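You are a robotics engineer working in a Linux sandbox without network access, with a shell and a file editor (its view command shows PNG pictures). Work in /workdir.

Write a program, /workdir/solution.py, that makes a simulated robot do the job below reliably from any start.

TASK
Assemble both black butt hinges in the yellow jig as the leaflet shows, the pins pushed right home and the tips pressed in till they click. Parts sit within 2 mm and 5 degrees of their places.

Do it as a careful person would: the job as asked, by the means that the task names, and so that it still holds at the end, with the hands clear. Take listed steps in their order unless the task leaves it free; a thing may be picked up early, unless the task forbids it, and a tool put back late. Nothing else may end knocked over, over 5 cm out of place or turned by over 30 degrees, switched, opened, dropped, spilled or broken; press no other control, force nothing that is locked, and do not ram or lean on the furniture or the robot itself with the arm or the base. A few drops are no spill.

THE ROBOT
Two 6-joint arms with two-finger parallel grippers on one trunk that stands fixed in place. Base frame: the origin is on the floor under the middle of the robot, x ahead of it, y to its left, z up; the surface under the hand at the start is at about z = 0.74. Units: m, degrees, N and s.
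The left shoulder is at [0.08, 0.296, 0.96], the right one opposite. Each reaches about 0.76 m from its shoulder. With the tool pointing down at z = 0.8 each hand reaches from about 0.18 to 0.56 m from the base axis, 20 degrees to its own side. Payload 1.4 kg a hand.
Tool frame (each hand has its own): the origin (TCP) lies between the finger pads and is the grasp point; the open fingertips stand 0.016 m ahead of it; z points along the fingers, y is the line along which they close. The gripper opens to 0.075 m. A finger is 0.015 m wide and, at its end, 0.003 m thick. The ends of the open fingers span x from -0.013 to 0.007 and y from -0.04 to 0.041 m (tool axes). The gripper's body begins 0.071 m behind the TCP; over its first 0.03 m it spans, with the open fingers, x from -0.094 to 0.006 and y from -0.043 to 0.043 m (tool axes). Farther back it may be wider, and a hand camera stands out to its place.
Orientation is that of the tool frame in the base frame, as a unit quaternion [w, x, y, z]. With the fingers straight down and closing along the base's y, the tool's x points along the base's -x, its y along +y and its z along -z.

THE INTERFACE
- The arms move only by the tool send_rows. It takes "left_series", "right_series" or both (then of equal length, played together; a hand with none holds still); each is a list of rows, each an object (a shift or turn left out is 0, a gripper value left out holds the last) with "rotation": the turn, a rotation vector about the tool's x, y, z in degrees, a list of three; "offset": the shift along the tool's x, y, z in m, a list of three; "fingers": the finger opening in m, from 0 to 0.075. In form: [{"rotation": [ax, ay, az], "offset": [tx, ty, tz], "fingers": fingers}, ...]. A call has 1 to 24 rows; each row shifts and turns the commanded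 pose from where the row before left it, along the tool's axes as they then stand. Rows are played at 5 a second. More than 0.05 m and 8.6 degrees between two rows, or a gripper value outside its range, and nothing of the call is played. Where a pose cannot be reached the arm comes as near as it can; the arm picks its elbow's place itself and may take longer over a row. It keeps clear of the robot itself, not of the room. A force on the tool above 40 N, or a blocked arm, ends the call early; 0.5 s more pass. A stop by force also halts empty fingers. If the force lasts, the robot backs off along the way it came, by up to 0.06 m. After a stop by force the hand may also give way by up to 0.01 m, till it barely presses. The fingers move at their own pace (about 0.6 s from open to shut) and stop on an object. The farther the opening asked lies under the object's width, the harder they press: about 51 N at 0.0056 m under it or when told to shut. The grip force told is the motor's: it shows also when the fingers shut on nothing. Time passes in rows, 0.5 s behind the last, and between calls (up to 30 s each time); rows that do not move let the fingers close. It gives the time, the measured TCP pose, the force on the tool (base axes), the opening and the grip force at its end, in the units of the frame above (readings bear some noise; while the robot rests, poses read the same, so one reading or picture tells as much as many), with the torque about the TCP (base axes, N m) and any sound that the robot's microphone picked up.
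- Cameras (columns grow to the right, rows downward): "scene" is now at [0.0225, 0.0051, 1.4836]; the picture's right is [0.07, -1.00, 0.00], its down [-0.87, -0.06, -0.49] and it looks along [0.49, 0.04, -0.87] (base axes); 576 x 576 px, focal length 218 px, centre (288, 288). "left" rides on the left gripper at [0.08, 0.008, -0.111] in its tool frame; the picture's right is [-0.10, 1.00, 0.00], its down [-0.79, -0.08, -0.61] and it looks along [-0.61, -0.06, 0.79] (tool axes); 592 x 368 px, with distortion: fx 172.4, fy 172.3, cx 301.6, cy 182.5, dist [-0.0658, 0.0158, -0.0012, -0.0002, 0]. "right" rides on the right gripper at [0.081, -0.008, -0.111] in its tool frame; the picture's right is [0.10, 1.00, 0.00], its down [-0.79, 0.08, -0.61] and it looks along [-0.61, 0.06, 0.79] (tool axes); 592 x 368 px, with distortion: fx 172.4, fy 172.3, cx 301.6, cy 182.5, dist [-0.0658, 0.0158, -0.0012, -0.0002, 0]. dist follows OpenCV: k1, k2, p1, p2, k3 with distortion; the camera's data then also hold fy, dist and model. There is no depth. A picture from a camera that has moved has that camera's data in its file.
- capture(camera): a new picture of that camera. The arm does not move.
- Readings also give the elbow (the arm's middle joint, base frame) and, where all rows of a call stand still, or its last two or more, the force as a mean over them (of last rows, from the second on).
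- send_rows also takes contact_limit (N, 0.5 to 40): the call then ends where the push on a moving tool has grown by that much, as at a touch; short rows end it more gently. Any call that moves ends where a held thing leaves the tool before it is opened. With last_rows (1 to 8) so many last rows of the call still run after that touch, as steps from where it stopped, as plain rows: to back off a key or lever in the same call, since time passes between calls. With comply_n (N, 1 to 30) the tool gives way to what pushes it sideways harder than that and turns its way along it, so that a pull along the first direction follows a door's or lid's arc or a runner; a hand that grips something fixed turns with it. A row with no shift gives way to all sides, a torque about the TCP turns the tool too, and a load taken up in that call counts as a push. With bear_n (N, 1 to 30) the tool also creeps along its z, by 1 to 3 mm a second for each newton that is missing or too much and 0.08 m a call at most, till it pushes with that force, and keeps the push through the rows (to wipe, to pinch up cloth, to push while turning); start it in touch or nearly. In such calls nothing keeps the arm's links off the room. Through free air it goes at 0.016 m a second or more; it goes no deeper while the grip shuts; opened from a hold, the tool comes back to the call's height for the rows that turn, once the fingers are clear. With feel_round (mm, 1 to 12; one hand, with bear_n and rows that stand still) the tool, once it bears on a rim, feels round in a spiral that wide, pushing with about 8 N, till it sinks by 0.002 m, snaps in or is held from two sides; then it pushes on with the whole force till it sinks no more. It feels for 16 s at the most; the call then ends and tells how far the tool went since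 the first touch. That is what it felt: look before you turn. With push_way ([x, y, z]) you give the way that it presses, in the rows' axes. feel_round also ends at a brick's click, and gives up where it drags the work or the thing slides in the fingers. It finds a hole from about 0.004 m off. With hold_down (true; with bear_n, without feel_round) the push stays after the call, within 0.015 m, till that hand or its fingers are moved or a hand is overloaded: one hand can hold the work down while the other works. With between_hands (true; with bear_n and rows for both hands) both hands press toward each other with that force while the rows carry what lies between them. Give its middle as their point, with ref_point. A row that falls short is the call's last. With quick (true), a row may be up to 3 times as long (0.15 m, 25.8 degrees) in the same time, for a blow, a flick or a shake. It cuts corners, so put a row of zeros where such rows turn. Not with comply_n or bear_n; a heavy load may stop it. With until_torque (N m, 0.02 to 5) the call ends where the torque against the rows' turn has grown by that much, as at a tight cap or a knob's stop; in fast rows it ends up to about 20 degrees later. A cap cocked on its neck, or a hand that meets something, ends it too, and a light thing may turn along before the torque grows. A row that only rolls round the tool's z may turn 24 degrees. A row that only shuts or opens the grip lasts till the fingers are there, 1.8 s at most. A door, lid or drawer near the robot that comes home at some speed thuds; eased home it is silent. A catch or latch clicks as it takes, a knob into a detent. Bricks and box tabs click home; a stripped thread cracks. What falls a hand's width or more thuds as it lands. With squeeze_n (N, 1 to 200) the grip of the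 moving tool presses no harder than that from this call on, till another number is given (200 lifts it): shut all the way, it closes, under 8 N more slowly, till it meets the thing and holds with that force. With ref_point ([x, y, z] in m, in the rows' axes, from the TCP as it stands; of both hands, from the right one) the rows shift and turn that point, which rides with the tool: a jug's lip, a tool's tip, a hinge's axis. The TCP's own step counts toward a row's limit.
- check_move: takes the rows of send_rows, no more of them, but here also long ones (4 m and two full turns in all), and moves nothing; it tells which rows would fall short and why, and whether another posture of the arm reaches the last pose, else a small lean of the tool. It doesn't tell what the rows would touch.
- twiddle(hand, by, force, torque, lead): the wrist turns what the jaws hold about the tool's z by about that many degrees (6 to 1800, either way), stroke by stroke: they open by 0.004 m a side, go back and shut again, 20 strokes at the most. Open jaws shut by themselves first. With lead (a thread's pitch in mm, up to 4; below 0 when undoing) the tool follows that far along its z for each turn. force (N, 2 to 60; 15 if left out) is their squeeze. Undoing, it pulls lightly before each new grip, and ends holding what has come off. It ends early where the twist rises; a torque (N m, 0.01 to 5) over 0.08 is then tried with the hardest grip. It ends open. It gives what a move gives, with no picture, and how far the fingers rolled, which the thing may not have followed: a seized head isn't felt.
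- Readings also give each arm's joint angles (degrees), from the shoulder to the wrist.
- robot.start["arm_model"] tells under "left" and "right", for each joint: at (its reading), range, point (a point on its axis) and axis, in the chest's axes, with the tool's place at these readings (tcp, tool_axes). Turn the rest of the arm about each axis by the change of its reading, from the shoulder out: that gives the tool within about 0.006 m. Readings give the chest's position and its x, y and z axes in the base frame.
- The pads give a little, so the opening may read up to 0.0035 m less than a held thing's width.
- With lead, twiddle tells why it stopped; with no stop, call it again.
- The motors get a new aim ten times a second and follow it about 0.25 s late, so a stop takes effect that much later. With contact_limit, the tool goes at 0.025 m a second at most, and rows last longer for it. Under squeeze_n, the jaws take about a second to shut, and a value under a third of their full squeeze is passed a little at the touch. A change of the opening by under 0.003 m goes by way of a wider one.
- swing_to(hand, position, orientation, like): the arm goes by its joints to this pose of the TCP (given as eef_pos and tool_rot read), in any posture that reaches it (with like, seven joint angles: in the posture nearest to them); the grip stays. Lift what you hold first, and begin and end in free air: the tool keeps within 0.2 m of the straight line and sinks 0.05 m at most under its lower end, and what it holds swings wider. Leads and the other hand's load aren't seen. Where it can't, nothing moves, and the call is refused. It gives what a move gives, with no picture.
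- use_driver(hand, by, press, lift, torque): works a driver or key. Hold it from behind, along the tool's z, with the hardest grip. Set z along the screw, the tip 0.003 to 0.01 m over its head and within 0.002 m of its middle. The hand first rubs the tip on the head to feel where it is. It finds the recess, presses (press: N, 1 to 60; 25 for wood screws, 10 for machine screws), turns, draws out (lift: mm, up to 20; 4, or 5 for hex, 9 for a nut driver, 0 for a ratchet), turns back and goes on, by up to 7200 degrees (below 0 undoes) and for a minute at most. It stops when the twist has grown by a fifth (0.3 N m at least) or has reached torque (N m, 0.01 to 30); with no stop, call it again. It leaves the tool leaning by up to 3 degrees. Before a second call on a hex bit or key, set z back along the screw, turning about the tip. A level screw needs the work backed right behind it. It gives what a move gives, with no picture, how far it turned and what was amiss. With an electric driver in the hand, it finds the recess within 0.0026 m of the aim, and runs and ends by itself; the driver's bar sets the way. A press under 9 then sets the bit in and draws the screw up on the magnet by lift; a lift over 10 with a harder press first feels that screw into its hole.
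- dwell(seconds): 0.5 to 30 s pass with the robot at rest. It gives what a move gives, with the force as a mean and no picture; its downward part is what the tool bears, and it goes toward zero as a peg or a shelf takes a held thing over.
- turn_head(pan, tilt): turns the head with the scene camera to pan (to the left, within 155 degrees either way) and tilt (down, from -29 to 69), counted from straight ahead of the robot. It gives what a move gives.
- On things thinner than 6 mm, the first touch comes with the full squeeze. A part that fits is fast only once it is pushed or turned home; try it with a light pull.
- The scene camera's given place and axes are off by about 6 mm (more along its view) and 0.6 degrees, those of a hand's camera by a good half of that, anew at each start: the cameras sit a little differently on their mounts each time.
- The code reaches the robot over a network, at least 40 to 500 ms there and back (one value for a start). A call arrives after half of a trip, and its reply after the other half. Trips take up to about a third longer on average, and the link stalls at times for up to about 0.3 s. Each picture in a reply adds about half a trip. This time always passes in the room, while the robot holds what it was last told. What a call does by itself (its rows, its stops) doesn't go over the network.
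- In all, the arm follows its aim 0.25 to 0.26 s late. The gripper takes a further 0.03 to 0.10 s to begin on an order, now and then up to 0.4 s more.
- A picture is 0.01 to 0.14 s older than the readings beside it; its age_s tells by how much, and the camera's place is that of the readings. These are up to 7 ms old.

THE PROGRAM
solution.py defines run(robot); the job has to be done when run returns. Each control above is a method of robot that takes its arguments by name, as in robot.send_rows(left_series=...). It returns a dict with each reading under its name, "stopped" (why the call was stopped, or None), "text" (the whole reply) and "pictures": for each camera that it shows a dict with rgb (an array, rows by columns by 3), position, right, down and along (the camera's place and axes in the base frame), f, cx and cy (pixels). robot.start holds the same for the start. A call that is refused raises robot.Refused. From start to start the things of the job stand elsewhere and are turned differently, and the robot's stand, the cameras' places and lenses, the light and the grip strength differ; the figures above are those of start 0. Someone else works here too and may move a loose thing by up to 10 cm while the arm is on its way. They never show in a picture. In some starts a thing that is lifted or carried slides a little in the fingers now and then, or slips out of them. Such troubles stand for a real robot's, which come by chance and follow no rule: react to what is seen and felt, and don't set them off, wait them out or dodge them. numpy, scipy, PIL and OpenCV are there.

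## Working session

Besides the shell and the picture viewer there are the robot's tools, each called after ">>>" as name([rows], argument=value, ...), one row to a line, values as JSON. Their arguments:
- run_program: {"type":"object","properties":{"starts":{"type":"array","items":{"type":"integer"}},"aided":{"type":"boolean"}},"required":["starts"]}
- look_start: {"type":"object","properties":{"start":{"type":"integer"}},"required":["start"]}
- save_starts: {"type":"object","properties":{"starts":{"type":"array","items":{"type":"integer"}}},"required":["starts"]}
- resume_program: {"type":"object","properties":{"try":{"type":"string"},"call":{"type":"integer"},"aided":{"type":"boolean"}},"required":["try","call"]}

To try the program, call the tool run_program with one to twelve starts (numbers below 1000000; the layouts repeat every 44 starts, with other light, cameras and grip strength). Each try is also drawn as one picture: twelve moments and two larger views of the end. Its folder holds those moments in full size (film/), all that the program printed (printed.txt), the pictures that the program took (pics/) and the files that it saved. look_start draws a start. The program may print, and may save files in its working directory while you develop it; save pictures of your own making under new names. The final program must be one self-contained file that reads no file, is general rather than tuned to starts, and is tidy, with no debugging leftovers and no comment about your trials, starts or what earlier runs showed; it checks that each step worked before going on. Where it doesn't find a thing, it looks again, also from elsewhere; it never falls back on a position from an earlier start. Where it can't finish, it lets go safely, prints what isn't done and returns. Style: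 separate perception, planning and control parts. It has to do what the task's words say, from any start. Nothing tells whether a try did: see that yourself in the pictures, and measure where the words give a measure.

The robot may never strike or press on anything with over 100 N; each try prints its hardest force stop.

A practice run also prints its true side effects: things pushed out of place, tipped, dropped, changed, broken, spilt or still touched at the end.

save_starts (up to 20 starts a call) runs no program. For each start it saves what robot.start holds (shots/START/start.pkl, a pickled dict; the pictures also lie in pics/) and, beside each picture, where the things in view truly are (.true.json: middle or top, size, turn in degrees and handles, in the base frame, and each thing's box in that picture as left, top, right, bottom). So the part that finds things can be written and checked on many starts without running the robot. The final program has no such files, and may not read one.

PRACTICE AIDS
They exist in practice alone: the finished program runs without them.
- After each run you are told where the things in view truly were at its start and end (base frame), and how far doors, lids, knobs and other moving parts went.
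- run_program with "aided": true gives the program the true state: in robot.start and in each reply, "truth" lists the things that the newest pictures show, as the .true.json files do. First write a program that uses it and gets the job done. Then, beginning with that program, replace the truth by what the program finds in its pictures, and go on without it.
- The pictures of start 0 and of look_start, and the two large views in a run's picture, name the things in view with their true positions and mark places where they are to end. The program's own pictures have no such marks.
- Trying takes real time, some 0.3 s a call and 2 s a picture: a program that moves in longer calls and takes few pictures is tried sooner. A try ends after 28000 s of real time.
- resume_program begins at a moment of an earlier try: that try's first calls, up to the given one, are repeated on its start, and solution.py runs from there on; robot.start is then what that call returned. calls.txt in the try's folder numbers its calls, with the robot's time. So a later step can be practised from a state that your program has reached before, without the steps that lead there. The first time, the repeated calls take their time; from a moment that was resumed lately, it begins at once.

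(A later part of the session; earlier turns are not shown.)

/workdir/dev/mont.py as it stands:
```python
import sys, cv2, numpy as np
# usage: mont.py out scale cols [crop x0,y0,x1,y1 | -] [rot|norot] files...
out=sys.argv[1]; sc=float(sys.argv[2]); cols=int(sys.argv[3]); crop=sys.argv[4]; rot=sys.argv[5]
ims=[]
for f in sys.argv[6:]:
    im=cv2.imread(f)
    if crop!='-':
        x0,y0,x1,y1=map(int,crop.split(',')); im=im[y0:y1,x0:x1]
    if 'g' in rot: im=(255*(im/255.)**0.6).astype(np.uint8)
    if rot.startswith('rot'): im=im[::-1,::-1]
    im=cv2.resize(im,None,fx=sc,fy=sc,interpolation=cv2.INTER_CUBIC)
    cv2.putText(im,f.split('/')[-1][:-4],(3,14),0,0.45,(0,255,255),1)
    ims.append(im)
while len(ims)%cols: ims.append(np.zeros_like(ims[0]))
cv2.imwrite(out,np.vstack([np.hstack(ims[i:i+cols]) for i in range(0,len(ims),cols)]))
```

View /tmp/a.png

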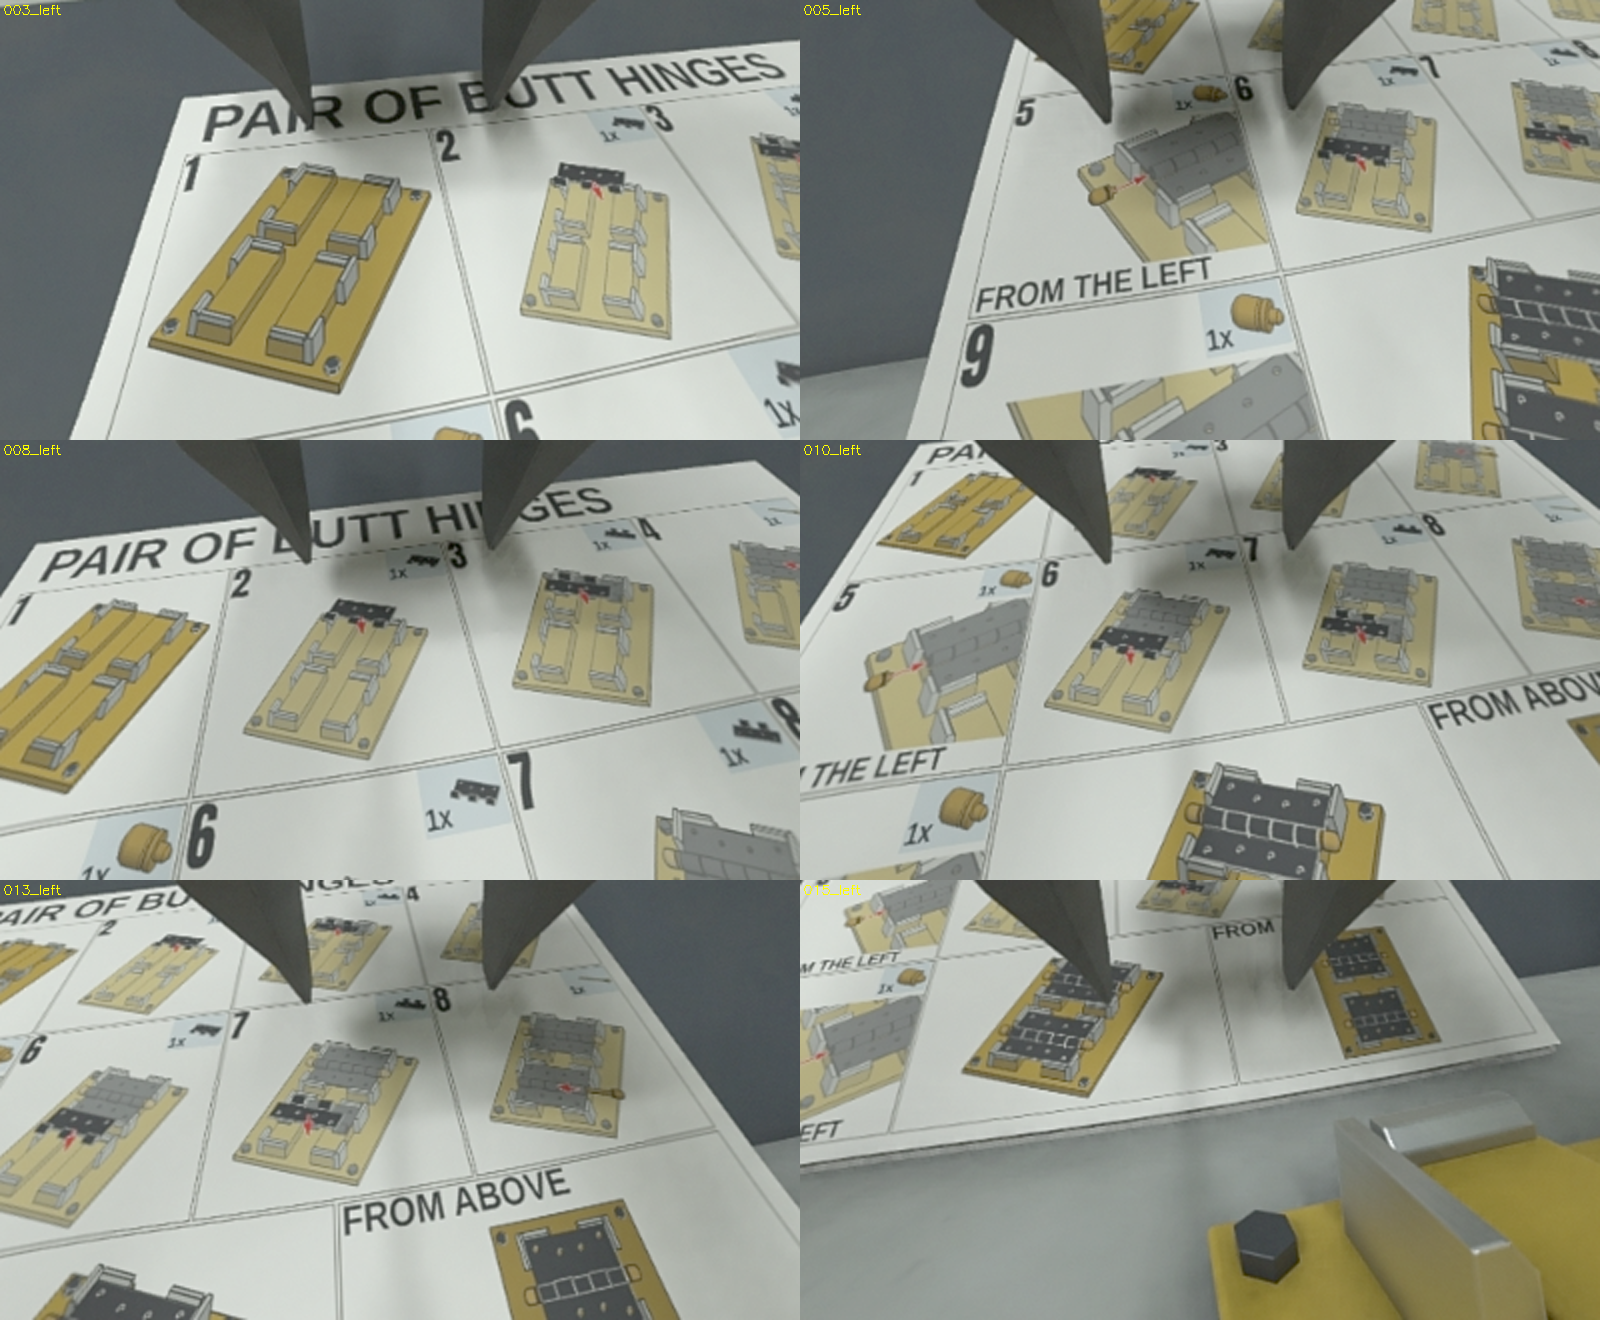

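View /tmp/b.png

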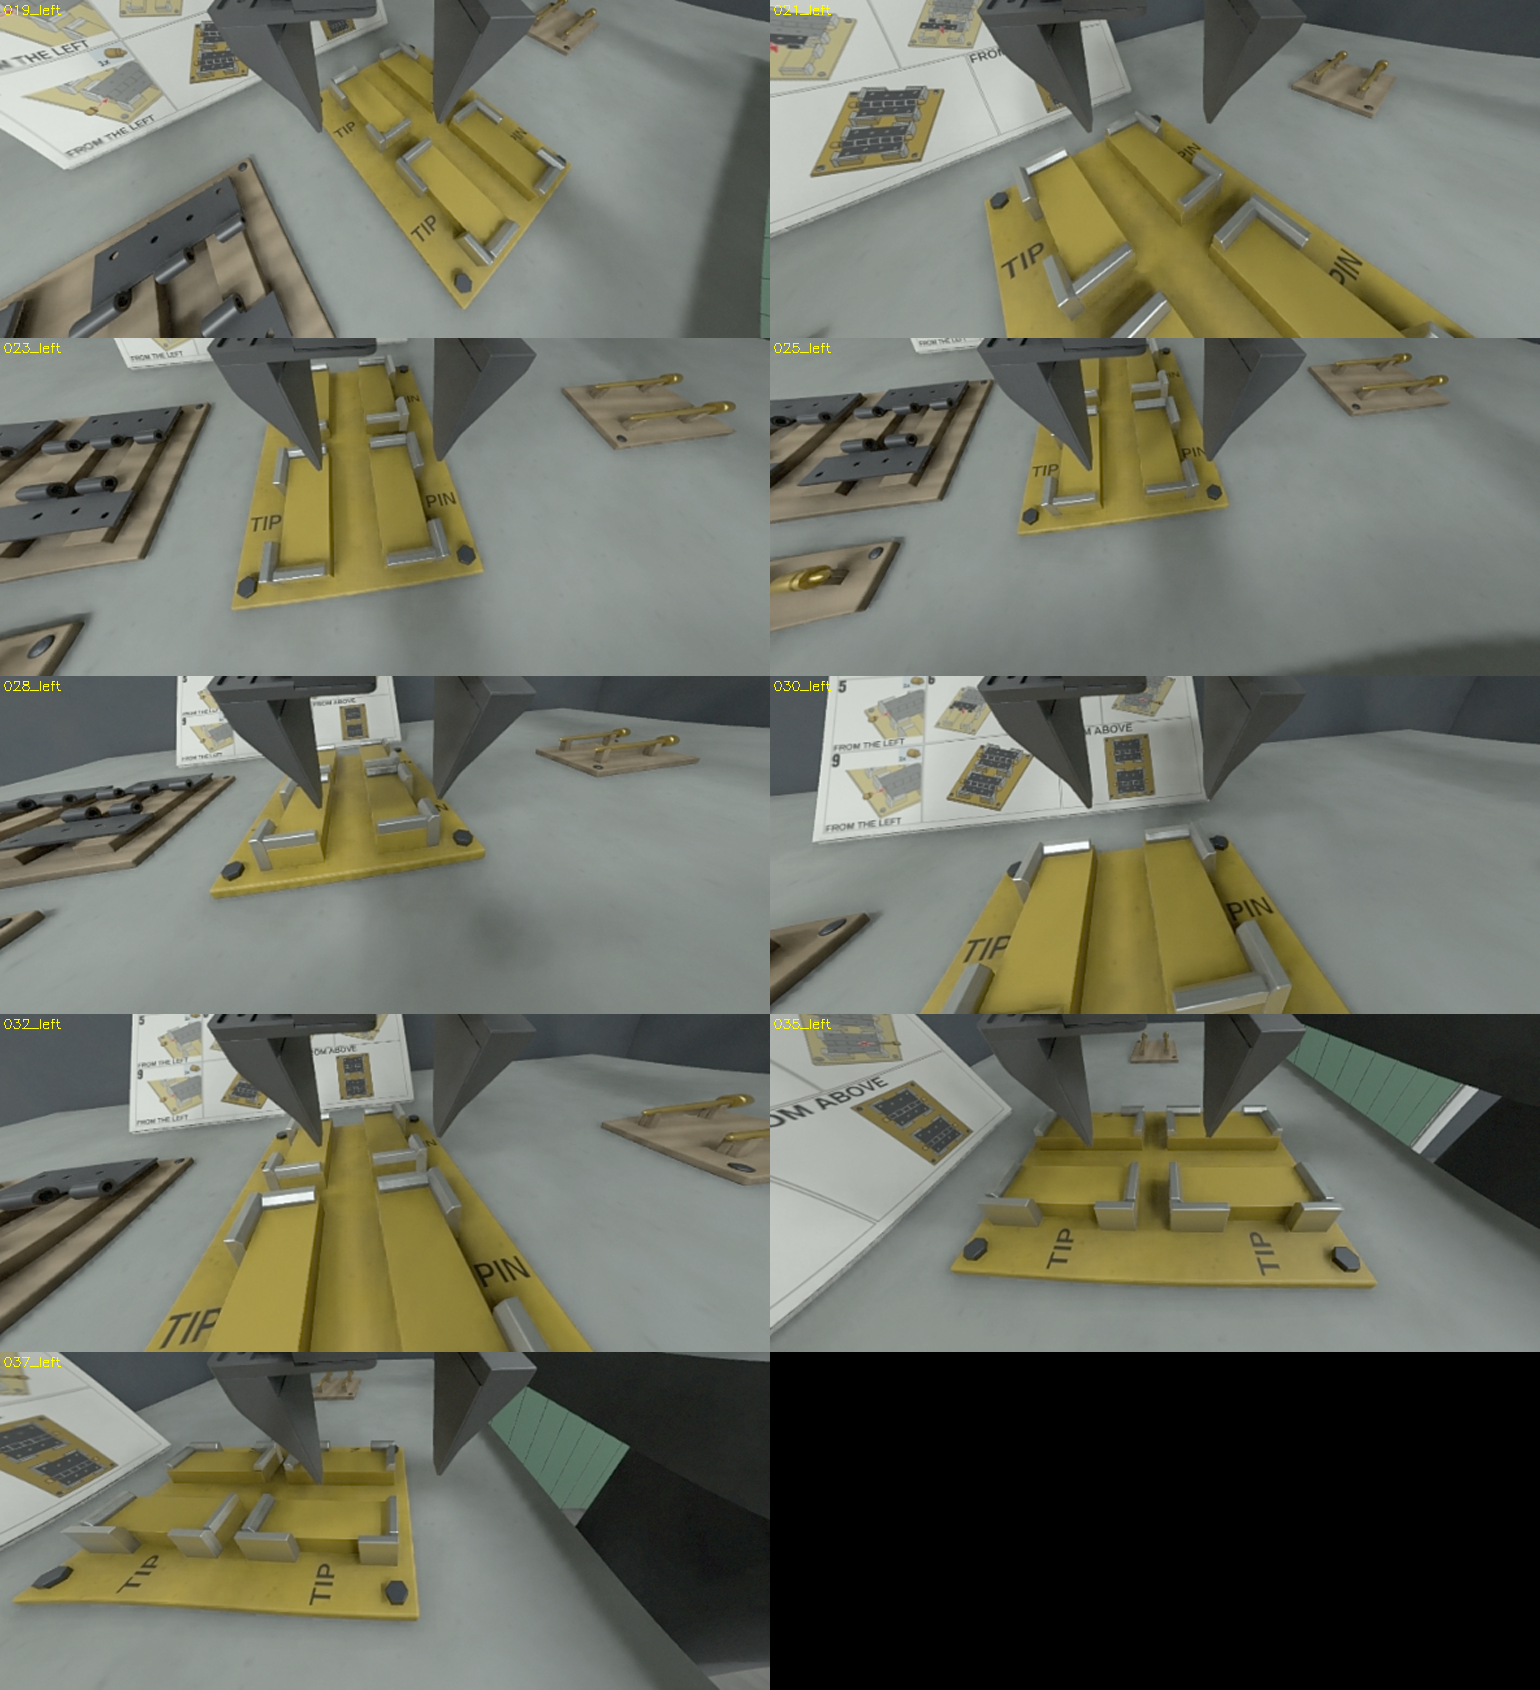

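```bash
cd /workdir
cat > dev/kin.py <<'E'
import numpy as np, pickle
from scipy.spatial.transform import Rotation as Rot
def rotvec(v):
    th=np.linalg.norm(v)
    if th<1e-12: return np.eye(3)
    k=v/th; K=np.array([[0,-k[2],k[1]],[k[2],0,-k[0]],[-k[1],k[0],0]])
    return np.eye(3)+np.sin(th)*K+(1-np.cos(th))*K@K
class Kin:
    def __init__(s,m,chest=(0,0,0.96)):
        idx=[0,1,3,4,5,6]
        s.at=np.radians(np.array(m['at'])[idx]); s.rng=np.radians(np.array(m['range'])[idx])
        s.pt=np.array(m['point'])[idx]+chest; a=np.array(m['axis'])[idx]; s.ax=a/np.linalg.norm(a,axis=1)[:,None]
        s.tcp=np.array(m['tcp'])+chest; s.R=Rot.from_matrix(np.array(m['tool_axes']).T).as_matrix()
    def fk(s,q):
        R=np.eye(3); t=np.zeros(3); A=[];P=[]
        for i in range(6):
            A.append(R@s.ax[i]); P.append(R@s.pt[i]+t)
            Ri=rotvec(s.ax[i]*(q[i]-s.at[i]))
            t=t+R@(s.pt[i]-Ri@s.pt[i]); R=R@Ri
        p=R@s.tcp+t; A=np.array(A);P=np.array(P)
        J=np.vstack([np.cross(A,p-P).T,A.T])
        return p,R@s.R,J,P
    def ik(s,p,R,q0=None):
        best=None
        for q in ([q0] if q0 is not None else [np.radians([20,45,70,40,90,r]) for r in (0,80,-80)]):
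            q=q.copy()
            for it in range(60):
                pp,RR,J,_=s.fk(q)
                e=np.r_[p-pp,0.2*Rot.from_matrix(R@RR.T).as_rotvec()]
                if np.linalg.norm(e)<1e-5: break
                J=J*np.r_[1,1,1,.2,.2,.2][:,None]
                dq=np.linalg.solve(J.T@J+1e-4*np.eye(6),J.T@e)
                dq*=min(1,0.4/np.abs(dq).max())
                q=np.clip(q+dq,s.rng[:,0],s.rng[:,1])
            if best is None or np.linalg.norm(e)<best[1]: best=(q,np.linalg.norm(e))
            if best[1]<1e-4: break
        return best
d=pickle.load(open('/workdir/shots/0/start.pkl','rb'))
K={h:Kin(d['arm_model'][h]) for h in ('left','right')}
DOWN=np.array([[-1,0,0],[0,1,0],[0,0,-1.]])
def Rx(a): return rotvec(np.radians([a,0,0]))
def Ry(a): return rotvec(np.radians([0,a,0]))
def Rz(a): return rotvec(np.radians([0,0,a]))
E
cat > /tmp/reach.py <<'E'
import sys; sys.path.insert(0,'/workdir/dev')
from kin import *
k=K['left']
def xmax(y,R,z=0.775):
    q=None; best=None
    for x in np.arange(0.35,0.8,0.005):
        qq,e=k.ik(np.array([x,y,z]),R,q)
        if e<1e-3 and np.degrees(qq[2])>22: q=qq; best=(x,np.degrees(qq).round(0))
        elif best is not None: break
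    return best
for name,base in (('cam+y',Rz(-90)@DOWN),('cam-y',Rz(90)@DOWN),('cam-x',DOWN)):
    for a,b in ((0,0),(0,20),(0,30),(0,40),(10,30),(20,20),(20,30),(30,30),(30,0),(40,0)):
        R=Ry(-a)@Rx(-b)@base
        o=[xmax(y,R) for y in (0.4,0.3,0.1,0.0,-0.1,-0.16)]
        print(name,'tilt x',a,'tilt -y',b,[None if v is None else round(float(v[0]),3) for v in o],o[3][1] if o[3] else None)
E
time python3 /tmp/reach.py
```

```text
cam+y tilt x 0 tilt -y 0 [0.585, 0.59, 0.53, 0.465, 0.35, None] [ 40.  79.  24.  77.  90. -50.]
cam+y tilt x 0 tilt -y 20 [0.57, 0.59, 0.565, 0.525, 0.45, 0.385] [ 31.  79.  23.  67.  73. -57.]
cam+y tilt x 0 tilt -y 30 [0.555, 0.585, 0.58, 0.545, 0.49, 0.435] [ 28.  76.  29.  59.  64. -59.]
cam+y tilt x 0 tilt -y 40 [0.535, 0.575, 0.59, 0.565, 0.52, 0.475] [ 24.  78.  30.  54.  54. -60.]
cam+y tilt x 10 tilt -y 30 [0.6, 0.625, 0.62, 0.585, 0.53, 0.475] [ 27.  77.  30.  50.  68. -61.]
cam+y tilt x 20 tilt -y 20 [0.655, 0.675, 0.65, 0.605, 0.535, 0.47] [ 30.  78.  29.  46.  82. -61.]
cam+y tilt x 20 tilt -y 30 [0.64, 0.67, 0.66, 0.625, 0.565, 0.515] [ 27.  79.  29.  41.  72. -64.]
cam+y tilt x 30 tilt -y 30 [0.68, 0.705, 0.7, 0.665, 0.605, 0.55] [ 26.  84.  23.  34.  75. -67.]
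cam+y tilt x 30 tilt -y 0 [0.71, 0.71, 0.655, 0.59, 0.48, 0.365] [ 38.  82.  25.  49. 108. -56.]
cam+y tilt x 40 tilt -y 0 [0.745, 0.745, 0.69, 0.625, 0.52, 0.41] [ 37.  82.  29.  35. 113. -60.]
cam-y tilt x 0 tilt -y 0 [0.57, 0.59, 0.565, None, None, None] None
cam-y tilt x 0 tilt -y 20 [0.545, 0.575, 0.585, 0.565, None, None] [ 22.  82.  23.  67.  71. 113.]
cam-y tilt x 0 tilt -y 30 [0.525, 0.57, 0.595, 0.575, None, None] [ 19.  81.  29.  59.  62. 112.]
cam-y tilt x 0 tilt -y 40 [0.5, 0.555, 0.595, 0.585, None, None] [ 17.  84.  30.  53.  52. 112.]
cam-y tilt x 10 tilt -y 30 [0.56, 0.605, 0.625, 0.61, None, None] [ 19.  84.  26.  51.  65. 110.]
cam-y tilt x 20 tilt -y 20 [0.62, 0.65, 0.66, 0.635, None, None] [ 21.  81.  28.  45.  78. 110.]
cam-y tilt x 20 tilt -y 30 [0.595, 0.635, 0.66, 0.64, None, None] [ 18.  83.  28.  40.  68. 109.]
cam-y tilt x 30 tilt -y 30 [0.625, 0.67, 0.69, 0.67, 0.63, None] [ 18.  86.  26.  30.  70. 107.]
cam-y tilt x 30 tilt -y 0 [0.695, 0.71, 0.69, 0.65, None, None] [ 27.  83.  23.  47. 103. 114.]
cam-y tilt x 40 tilt -y 0 [0.73, 0.745, 0.725, 0.685, None, None] [ 26.  84.  26.  33. 107. 111.]
cam-x tilt x 0 tilt -y 0 [0.535, 0.545, 0.505, 0.455, 0.365, None] [34. 79. 23. 78. 90. 34.]
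cam-x tilt x 0 tilt -y 20 [0.515, 0.54, 0.535, 0.5, 0.445, 0.39] [27. 78. 29. 64. 72. 28.]
cam-x tilt x 0 tilt -y 30 [0.5, 0.535, 0.545, 0.52, 0.47, 0.43] [23. 80. 26. 60. 63. 26.]
cam-x tilt x 0 tilt -y 40 [0.475, 0.525, 0.55, 0.535, 0.495, 0.46] [20. 82. 26. 55. 53. 26.]
cam-x tilt x 10 tilt -y 30 [0.535, 0.57, 0.58, 0.555, 0.51, 0.465] [23. 79. 29. 51. 66. 25.]
cam-x tilt x 20 tilt -y 20 [0.595, 0.62, 0.615, 0.58, 0.52, 0.47] [26. 78. 28. 47. 80. 24.]
cam-x tilt x 20 tilt -y 30 [0.575, 0.61, 0.62, 0.595, 0.545, 0.5] [22. 82. 24. 45. 70. 22.]
cam-x tilt x 30 tilt -y 30 [0.615, 0.65, 0.655, 0.63, 0.58, 0.535] [22. 81. 27. 34. 72. 20.]
cam-x tilt x 30 tilt -y 0 [0.665, 0.67, 0.635, 0.58, 0.495, 0.415] [ 32.  77.  29.  48. 105.  29.]
cam-x tilt x 40 tilt -y 0 [0.705, 0.71, 0.675, 0.625, 0.54, 0.46] [ 31.  81.  25.  38. 110.  25.]
real	1m46.376s
user	1m46.382s
sys	0m0.056s
```

```bash
cd /workdir; cat > solution.py <<'E'
import numpy as np, pickle
from scipy.spatial.transform import Rotation as Rot
DOWN=np.array([[-1,0,0],[0,1,0],[0,0,-1.]])
def quat(R):
    x,y,z,w=Rot.from_matrix(R).as_quat(); return [float(w),float(x),float(y),float(z)]
def ori(yaw=0,pitch=0):
    return Rot.from_euler('z',yaw,degrees=True).as_matrix()@Rot.from_euler('y',-pitch,degrees=True).as_matrix()@DOWN
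LOG=[]
def run(robot):
    LOG.append(('start',robot.start))
    def go(h,p,R,name=None):
        try:
            r=robot.swing_to(hand=h,position=[float(v) for v in p],orientation=quat(R))
        except robot.Refused as e:
            print('refused',name,h,p,e); return False
        if name:
            c=robot.capture(camera=h); LOG.append((name,{**r,'pictures':c['pictures']})); print(name,r['stopped'])
        return True
    def view(h,name,T,yaw,pitch,zt=0.80,off=18):
        R=ori(yaw,pitch); cam=R@np.array([0.08,0,-0.111])
        d=R@np.array([-np.sin(np.radians(off)),0,np.cos(np.radians(off))])
        zc=max(zt+cam[2],0.835)
        C=np.array(T)-d*(zc-T[2])/(-d[2])
        go(h,C-cam,R,name)
    go('right',(0.3,-0.35,0.95),ori())
    for yaw,pitch in ((0,0),(0,25),(0,45),(-50,35),(-85,35),(-85,0),(50,35),(85,30)):
        view('left',f'l3_{yaw}_{pitch}',(0.44,0.263,0.762),yaw,pitch,0.795)
    for yaw,pitch in ((0,0),(0,25),(0,45),(-50,35),(-85,35),(-85,0),(50,35),(85,30)):
        view('left',f'l2_{yaw}_{pitch}',(0.365,0.263,0.762),yaw,pitch,0.795)
    for yaw,pitch in ((0,0),(0,25),(-50,25),(-85,35),(-85,0),(50,25),(85,30)):
        view('left',f'tip_{yaw}_{pitch}',(0.265,0.268,0.762),yaw,pitch,0.795)
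    for yaw,pitch in ((0,0),(0,25),(-45,0),(-45,30),(-90,0),(-90,30),(-120,10)):
        view('left',f'jigL_{yaw}_{pitch}',(0.38,-0.01,0.762),yaw,pitch,0.805)
    view('left',f'jigL_high',(0.41,-0.01,0.762),-90,0,0.88)
    go('left',(0.3,0.35,0.95),ori())
    for yaw,pitch in ((0,0),(0,25),(45,0),(45,30),(90,0),(90,30),(120,10)):
        view('right',f'jigR_{yaw}_{pitch}',(0.40,-0.01,0.762),yaw,pitch,0.805)
    view('right',f'jigR_high',(0.41,-0.01,0.762),90,0,0.88)
    for yaw,pitch in ((0,0),(0,25),(0,45),(-50,35),(-85,35),(-85,0),(50,35),(85,30),(90,0)):
        view('right',f'pin_{yaw}_{pitch}',(0.39,-0.302,0.762),yaw,pitch,0.795)
    # the fingers seen by the other hand
    go('left',(0.36,0.12,0.93),ori(-90,75))
    for yaw in (0,45,90,135):
        if go('right',(0.36,-0.02,0.86),ori(yaw,0)):
            c=robot.capture(camera='left'); LOG.append((f'fing_{yaw}',c))
    go('left',(0.3,0.3,0.95),ori())
    for g in (0.06,0.045,0.03,0.015,0.0):
        r=robot.send_rows(left_series=[{'fingers':g}]*3,right_series=[{'fingers':g}]*3)
        for h in ('left','right'):
            c=robot.capture(camera=h); LOG.append((f'gap_{h}_{g}',{**r,'pictures':c['pictures']}))
    go('left',(0.36,0.10,0.93),ori(-90,75))
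    for yaw in (135,90,45,0):
        if go('right',(0.36,-0.02,0.86),ori(yaw,0)):
            c=robot.capture(camera='left'); LOG.append((f'fingshut_{yaw}',c))
    pickle.dump(LOG,open('log.pkl','wb'))
E
```

```text
(no output)
```

>>> run_program(starts=[34], aided=true)

```text
start 34: the program ran to its end; ended at 93 s after 131 calls; force stops 0; side effects: none; picture: runs/007_start34/film.png
truly, at the start (base frame, m): three-knuckle leaf middle [0.447, 0.397, 0.764], turned 8.0 degrees; two-knuckle leaf middle [0.364, 0.397, 0.764], turned 179.0 degrees; button-head pin middle [0.381, -0.302, 0.764], turned 10.0 degrees; three-knuckle leaf middle [0.447, 0.263, 0.764], turned 8.0 degrees; two-knuckle leaf middle [0.364, 0.263, 0.764], turned 179.0 degrees; button-head pin middle [0.429, -0.302, 0.764], turned 10.0 degrees; button tip middle [0.265, 0.296, 0.763], turned 90.0 degrees; button tip middle [0.265, 0.24, 0.763], turned 90.0 degrees; leaflet middle [0.635, 0.031, 0.873], turned -100.0 degrees
truly, at the end (base frame, m): three-knuckle leaf middle [0.447, 0.397, 0.764], turned 8.0 degrees; two-knuckle leaf middle [0.364, 0.397, 0.764], turned 179.0 degrees; button-head pin middle [0.344, -0.397, 0.745], turned -100.0 degrees; three-knuckle leaf middle [0.459, 0.266, 0.764], turned 5.0 degrees; two-knuckle leaf middle [0.375, 0.265, 0.764], turned -158.0 degrees; button-head pin middle [0.429, -0.302, 0.764], turned 10.0 degrees; button tip middle [0.265, 0.296, 0.763], turned 90.0 degrees; button tip middle [0.265, 0.24, 0.763], turned 90.0 degrees; leaflet middle [0.635, 0.031, 0.873], turned -100.0 degrees
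l3_0_0 None
l3_0_25 None
l3_0_45 None
l3_-50_35 None
l3_-85_35 None
l3_-85_0 None
l3_50_35 None
l3_85_30 None
l2_0_0 None
l2_0_25 None
l2_0_45 None
l2_-50_35 None
l2_-85_35 None
l2_-85_0 None
l2_50_35 None
l2_85_30 None
tip_0_0 None
refused tip_0_25 left [0.29135891 0.268      0.795     ] it found no way there; nothing moved
tip_-50_25 None
tip_-85_35 None
tip_-85_0 None
tip_50_25 None
tip_85_30 None
jigL_0_0 None
jigL_0_25 None
jigL_-45_0 None
jigL_-45_30 None
jigL_-90_0 None
jigL_-90_30 None
jigL_-120_10 None
jigL_high None
jigR_0_0 None
jigR_0_25 None
jigR_45_0 None
jigR_45_30 None
jigR_90_0 None
jigR_90_30 None
jigR_120_10 None
jigR_high None
pin_0_0 None
pin_0_25 None
pin_0_45 None
pin_-50_35 None
pin_-85_35 None
pin_-85_0 None
pin_50_35 None
pin_85_30 None
pin_90_0 None
```

```bash
cd /workdir; ls runs/007_start34; cat > dev/logm.py <<'E'
import sys, cv2, numpy as np, pickle, re
# usage: logm.py log.pkl out scale cols crop regex
L=pickle.load(open(sys.argv[1],'rb')); out=sys.argv[2]; sc=float(sys.argv[3]); cols=int(sys.argv[4]); crop=sys.argv[5]
ims=[]
for i,(n,r) in enumerate(L):
    if re.fullmatch(sys.argv[6],n):
        im=list(r['pictures'].values())[0]['rgb'][:,:,::-1]
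        if crop!='-':
            x0,y0,x1,y1=map(int,crop.split(',')); im=im[y0:y1,x0:x1]
        im=(255*(im/255.)**0.7).astype(np.uint8)[::-1,::-1]
        im=cv2.resize(im,None,fx=sc,fy=sc,interpolation=cv2.INTER_CUBIC)
        cv2.putText(im,f'{i} {n}',(3,14),0,0.45,(0,255,255),1); ims.append(im)
while len(ims)%cols: ims.append(np.zeros_like(ims[0]))
cv2.imwrite(out,np.vstack([np.hstack(ims[i:i+cols]) for i in range(0,len(ims),cols)]))
E
python3 dev/logm.py runs/007_start34/log.pkl /tmp/a.png 1.7 3 150,20,450,200 'l[23]_.*'
```

```text
calls.txt
film
film.png
log.pkl
pics
printed.txt
solution.py
```

View /tmp/a.png

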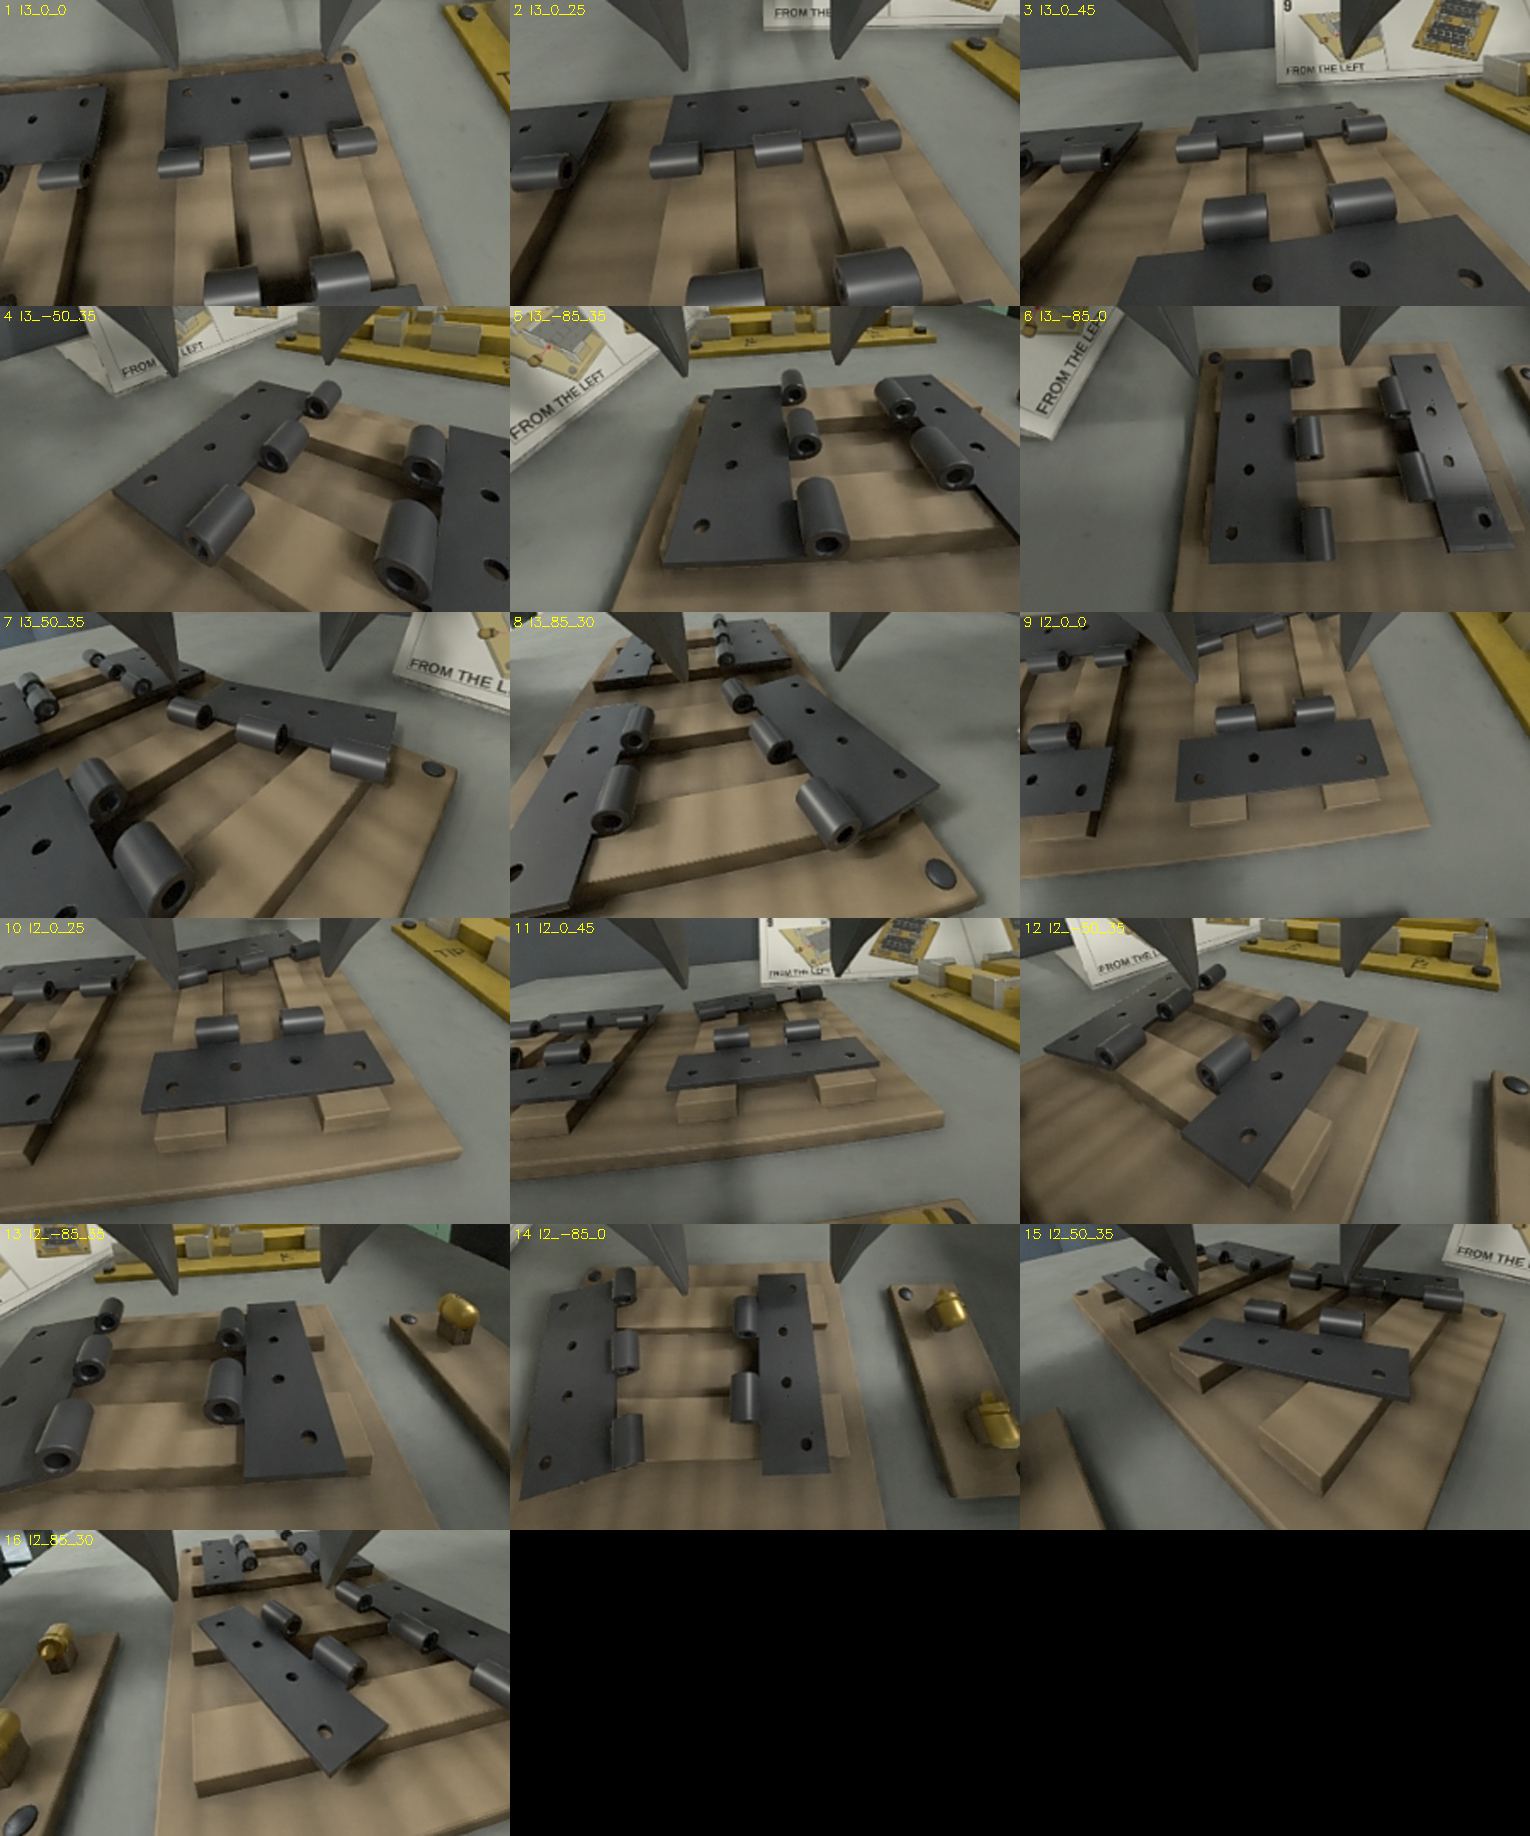

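```bash
cd /workdir; python3 dev/logm.py runs/007_start34/log.pkl /tmp/a.png 2.2 3 190,35,420,165 'tip_.*|pin_(0_0|0_25|0_45|-50_35|-85_0|50_35)';  python3 dev/logm.py runs/007_start34/log.pkl /tmp/b.png 1.6 4 180,20,420,260 'fing.*'
```

```text
(no output)
```

View /tmp/a.png

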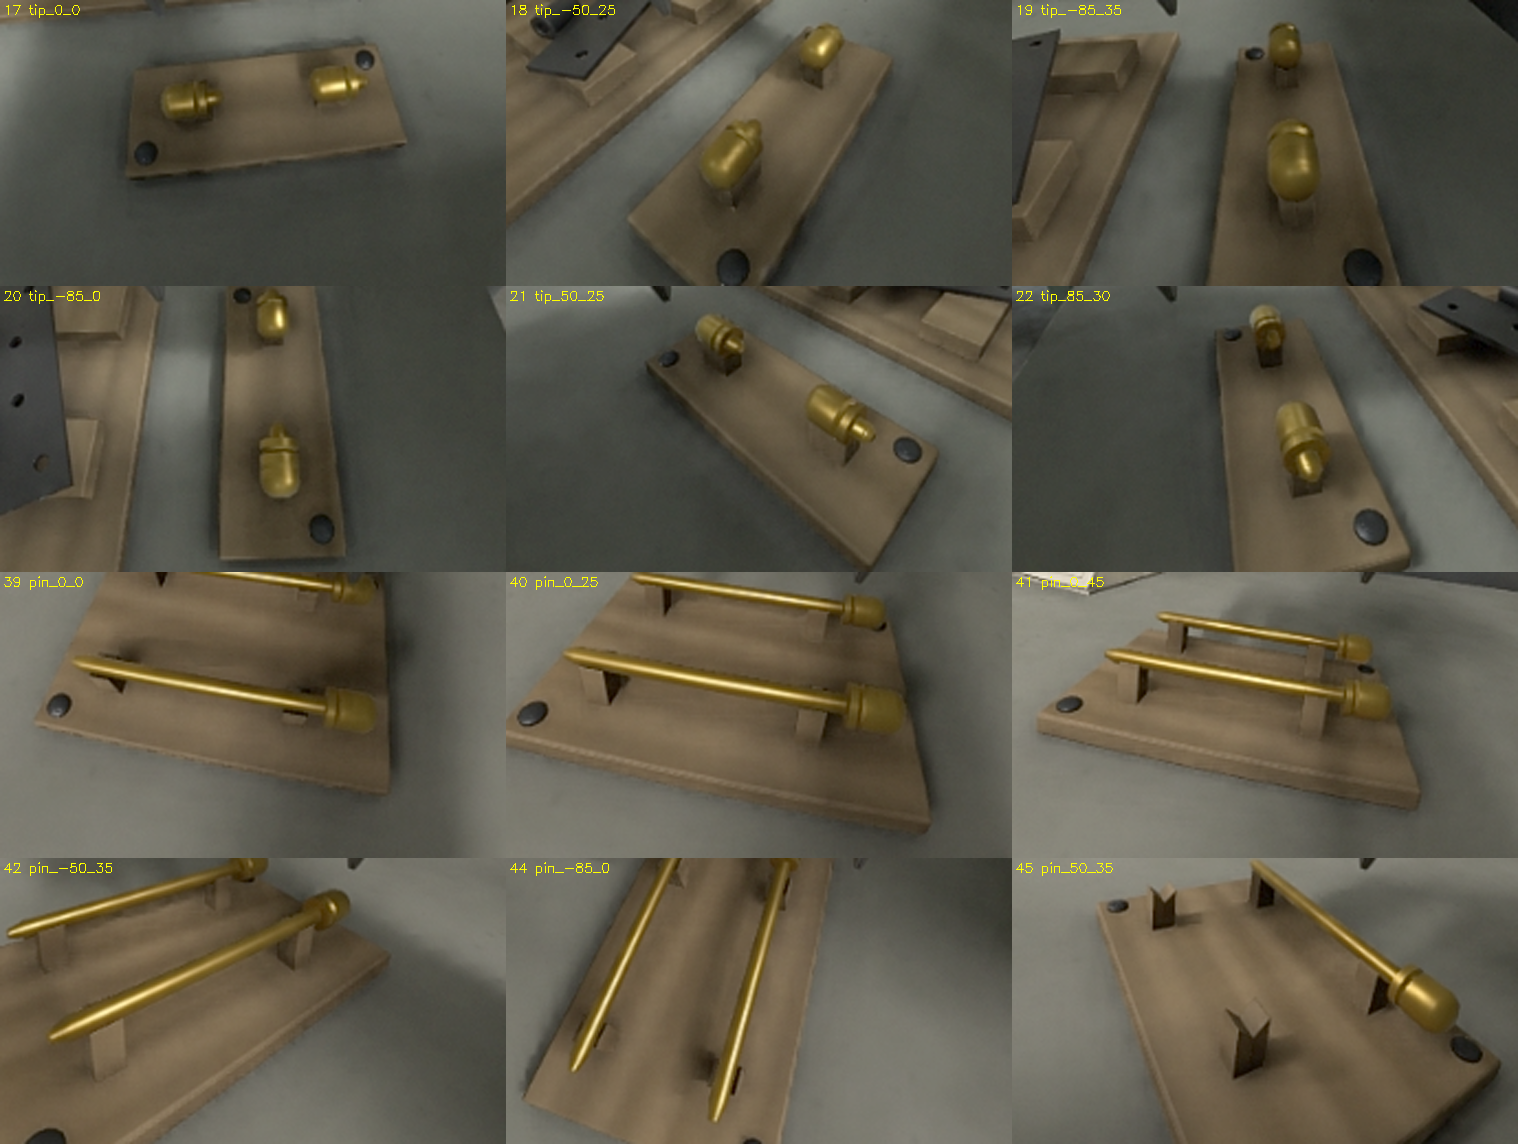

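View /tmp/b.png

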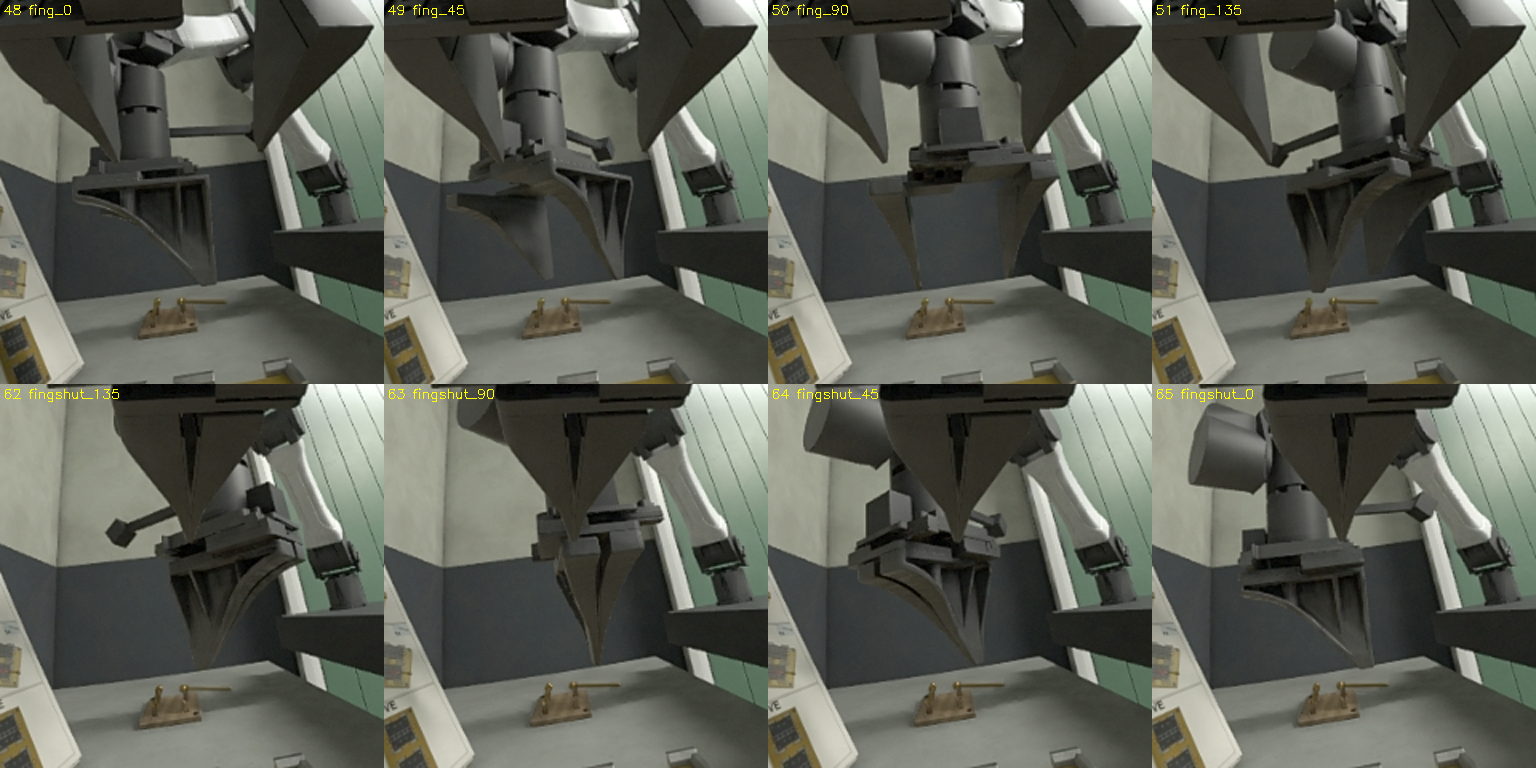

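```bash
cd /workdir; cat > dev/grid.py <<'E'
import sys, cv2, numpy as np, pickle
def grid(im,x0,y0,x1,y1,sc,step=20):
    im=im[y0:y1,x0:x1]
    im=(255*(im/255.)**0.75).astype(np.uint8)
    im=cv2.resize(im,None,fx=sc,fy=sc,interpolation=cv2.INTER_CUBIC)
    for x in range((x0//step+1)*step,x1,step):
        X=int((x-x0+0.5)*sc); cv2.line(im,(X,0),(X,6),(0,255,255)); cv2.putText(im,str(x),(X-10,18),0,0.35,(0,255,255),1)
        for y in range((y0//step+1)*step,y1,step):
            cv2.circle(im,(X,int((y-y0+.5)*sc)),1,(255,0,255),-1)
    for y in range((y0//step+1)*step,y1,step):
        Y=int((y-y0+0.5)*sc); cv2.putText(im,str(y),(2,Y+3),0,0.35,(0,255,255),1)
    return im
if __name__=='__main__':
    L=pickle.load(open(sys.argv[1],'rb')); x0,y0,x1,y1=map(int,sys.argv[2].split(',')); sc=float(sys.argv[3])
    ims=[grid(list(L[int(i)][1]['pictures'].values())[0]['rgb'][:,:,::-1],x0,y0,x1,y1,sc) for i in sys.argv[4:]]
    cv2.imwrite('/tmp/a.png',np.vstack(ims))
E
python3 dev/grid.py runs/007_start34/log.pkl 110,0,470,200 4 27 28
```

```text
(no output)
```

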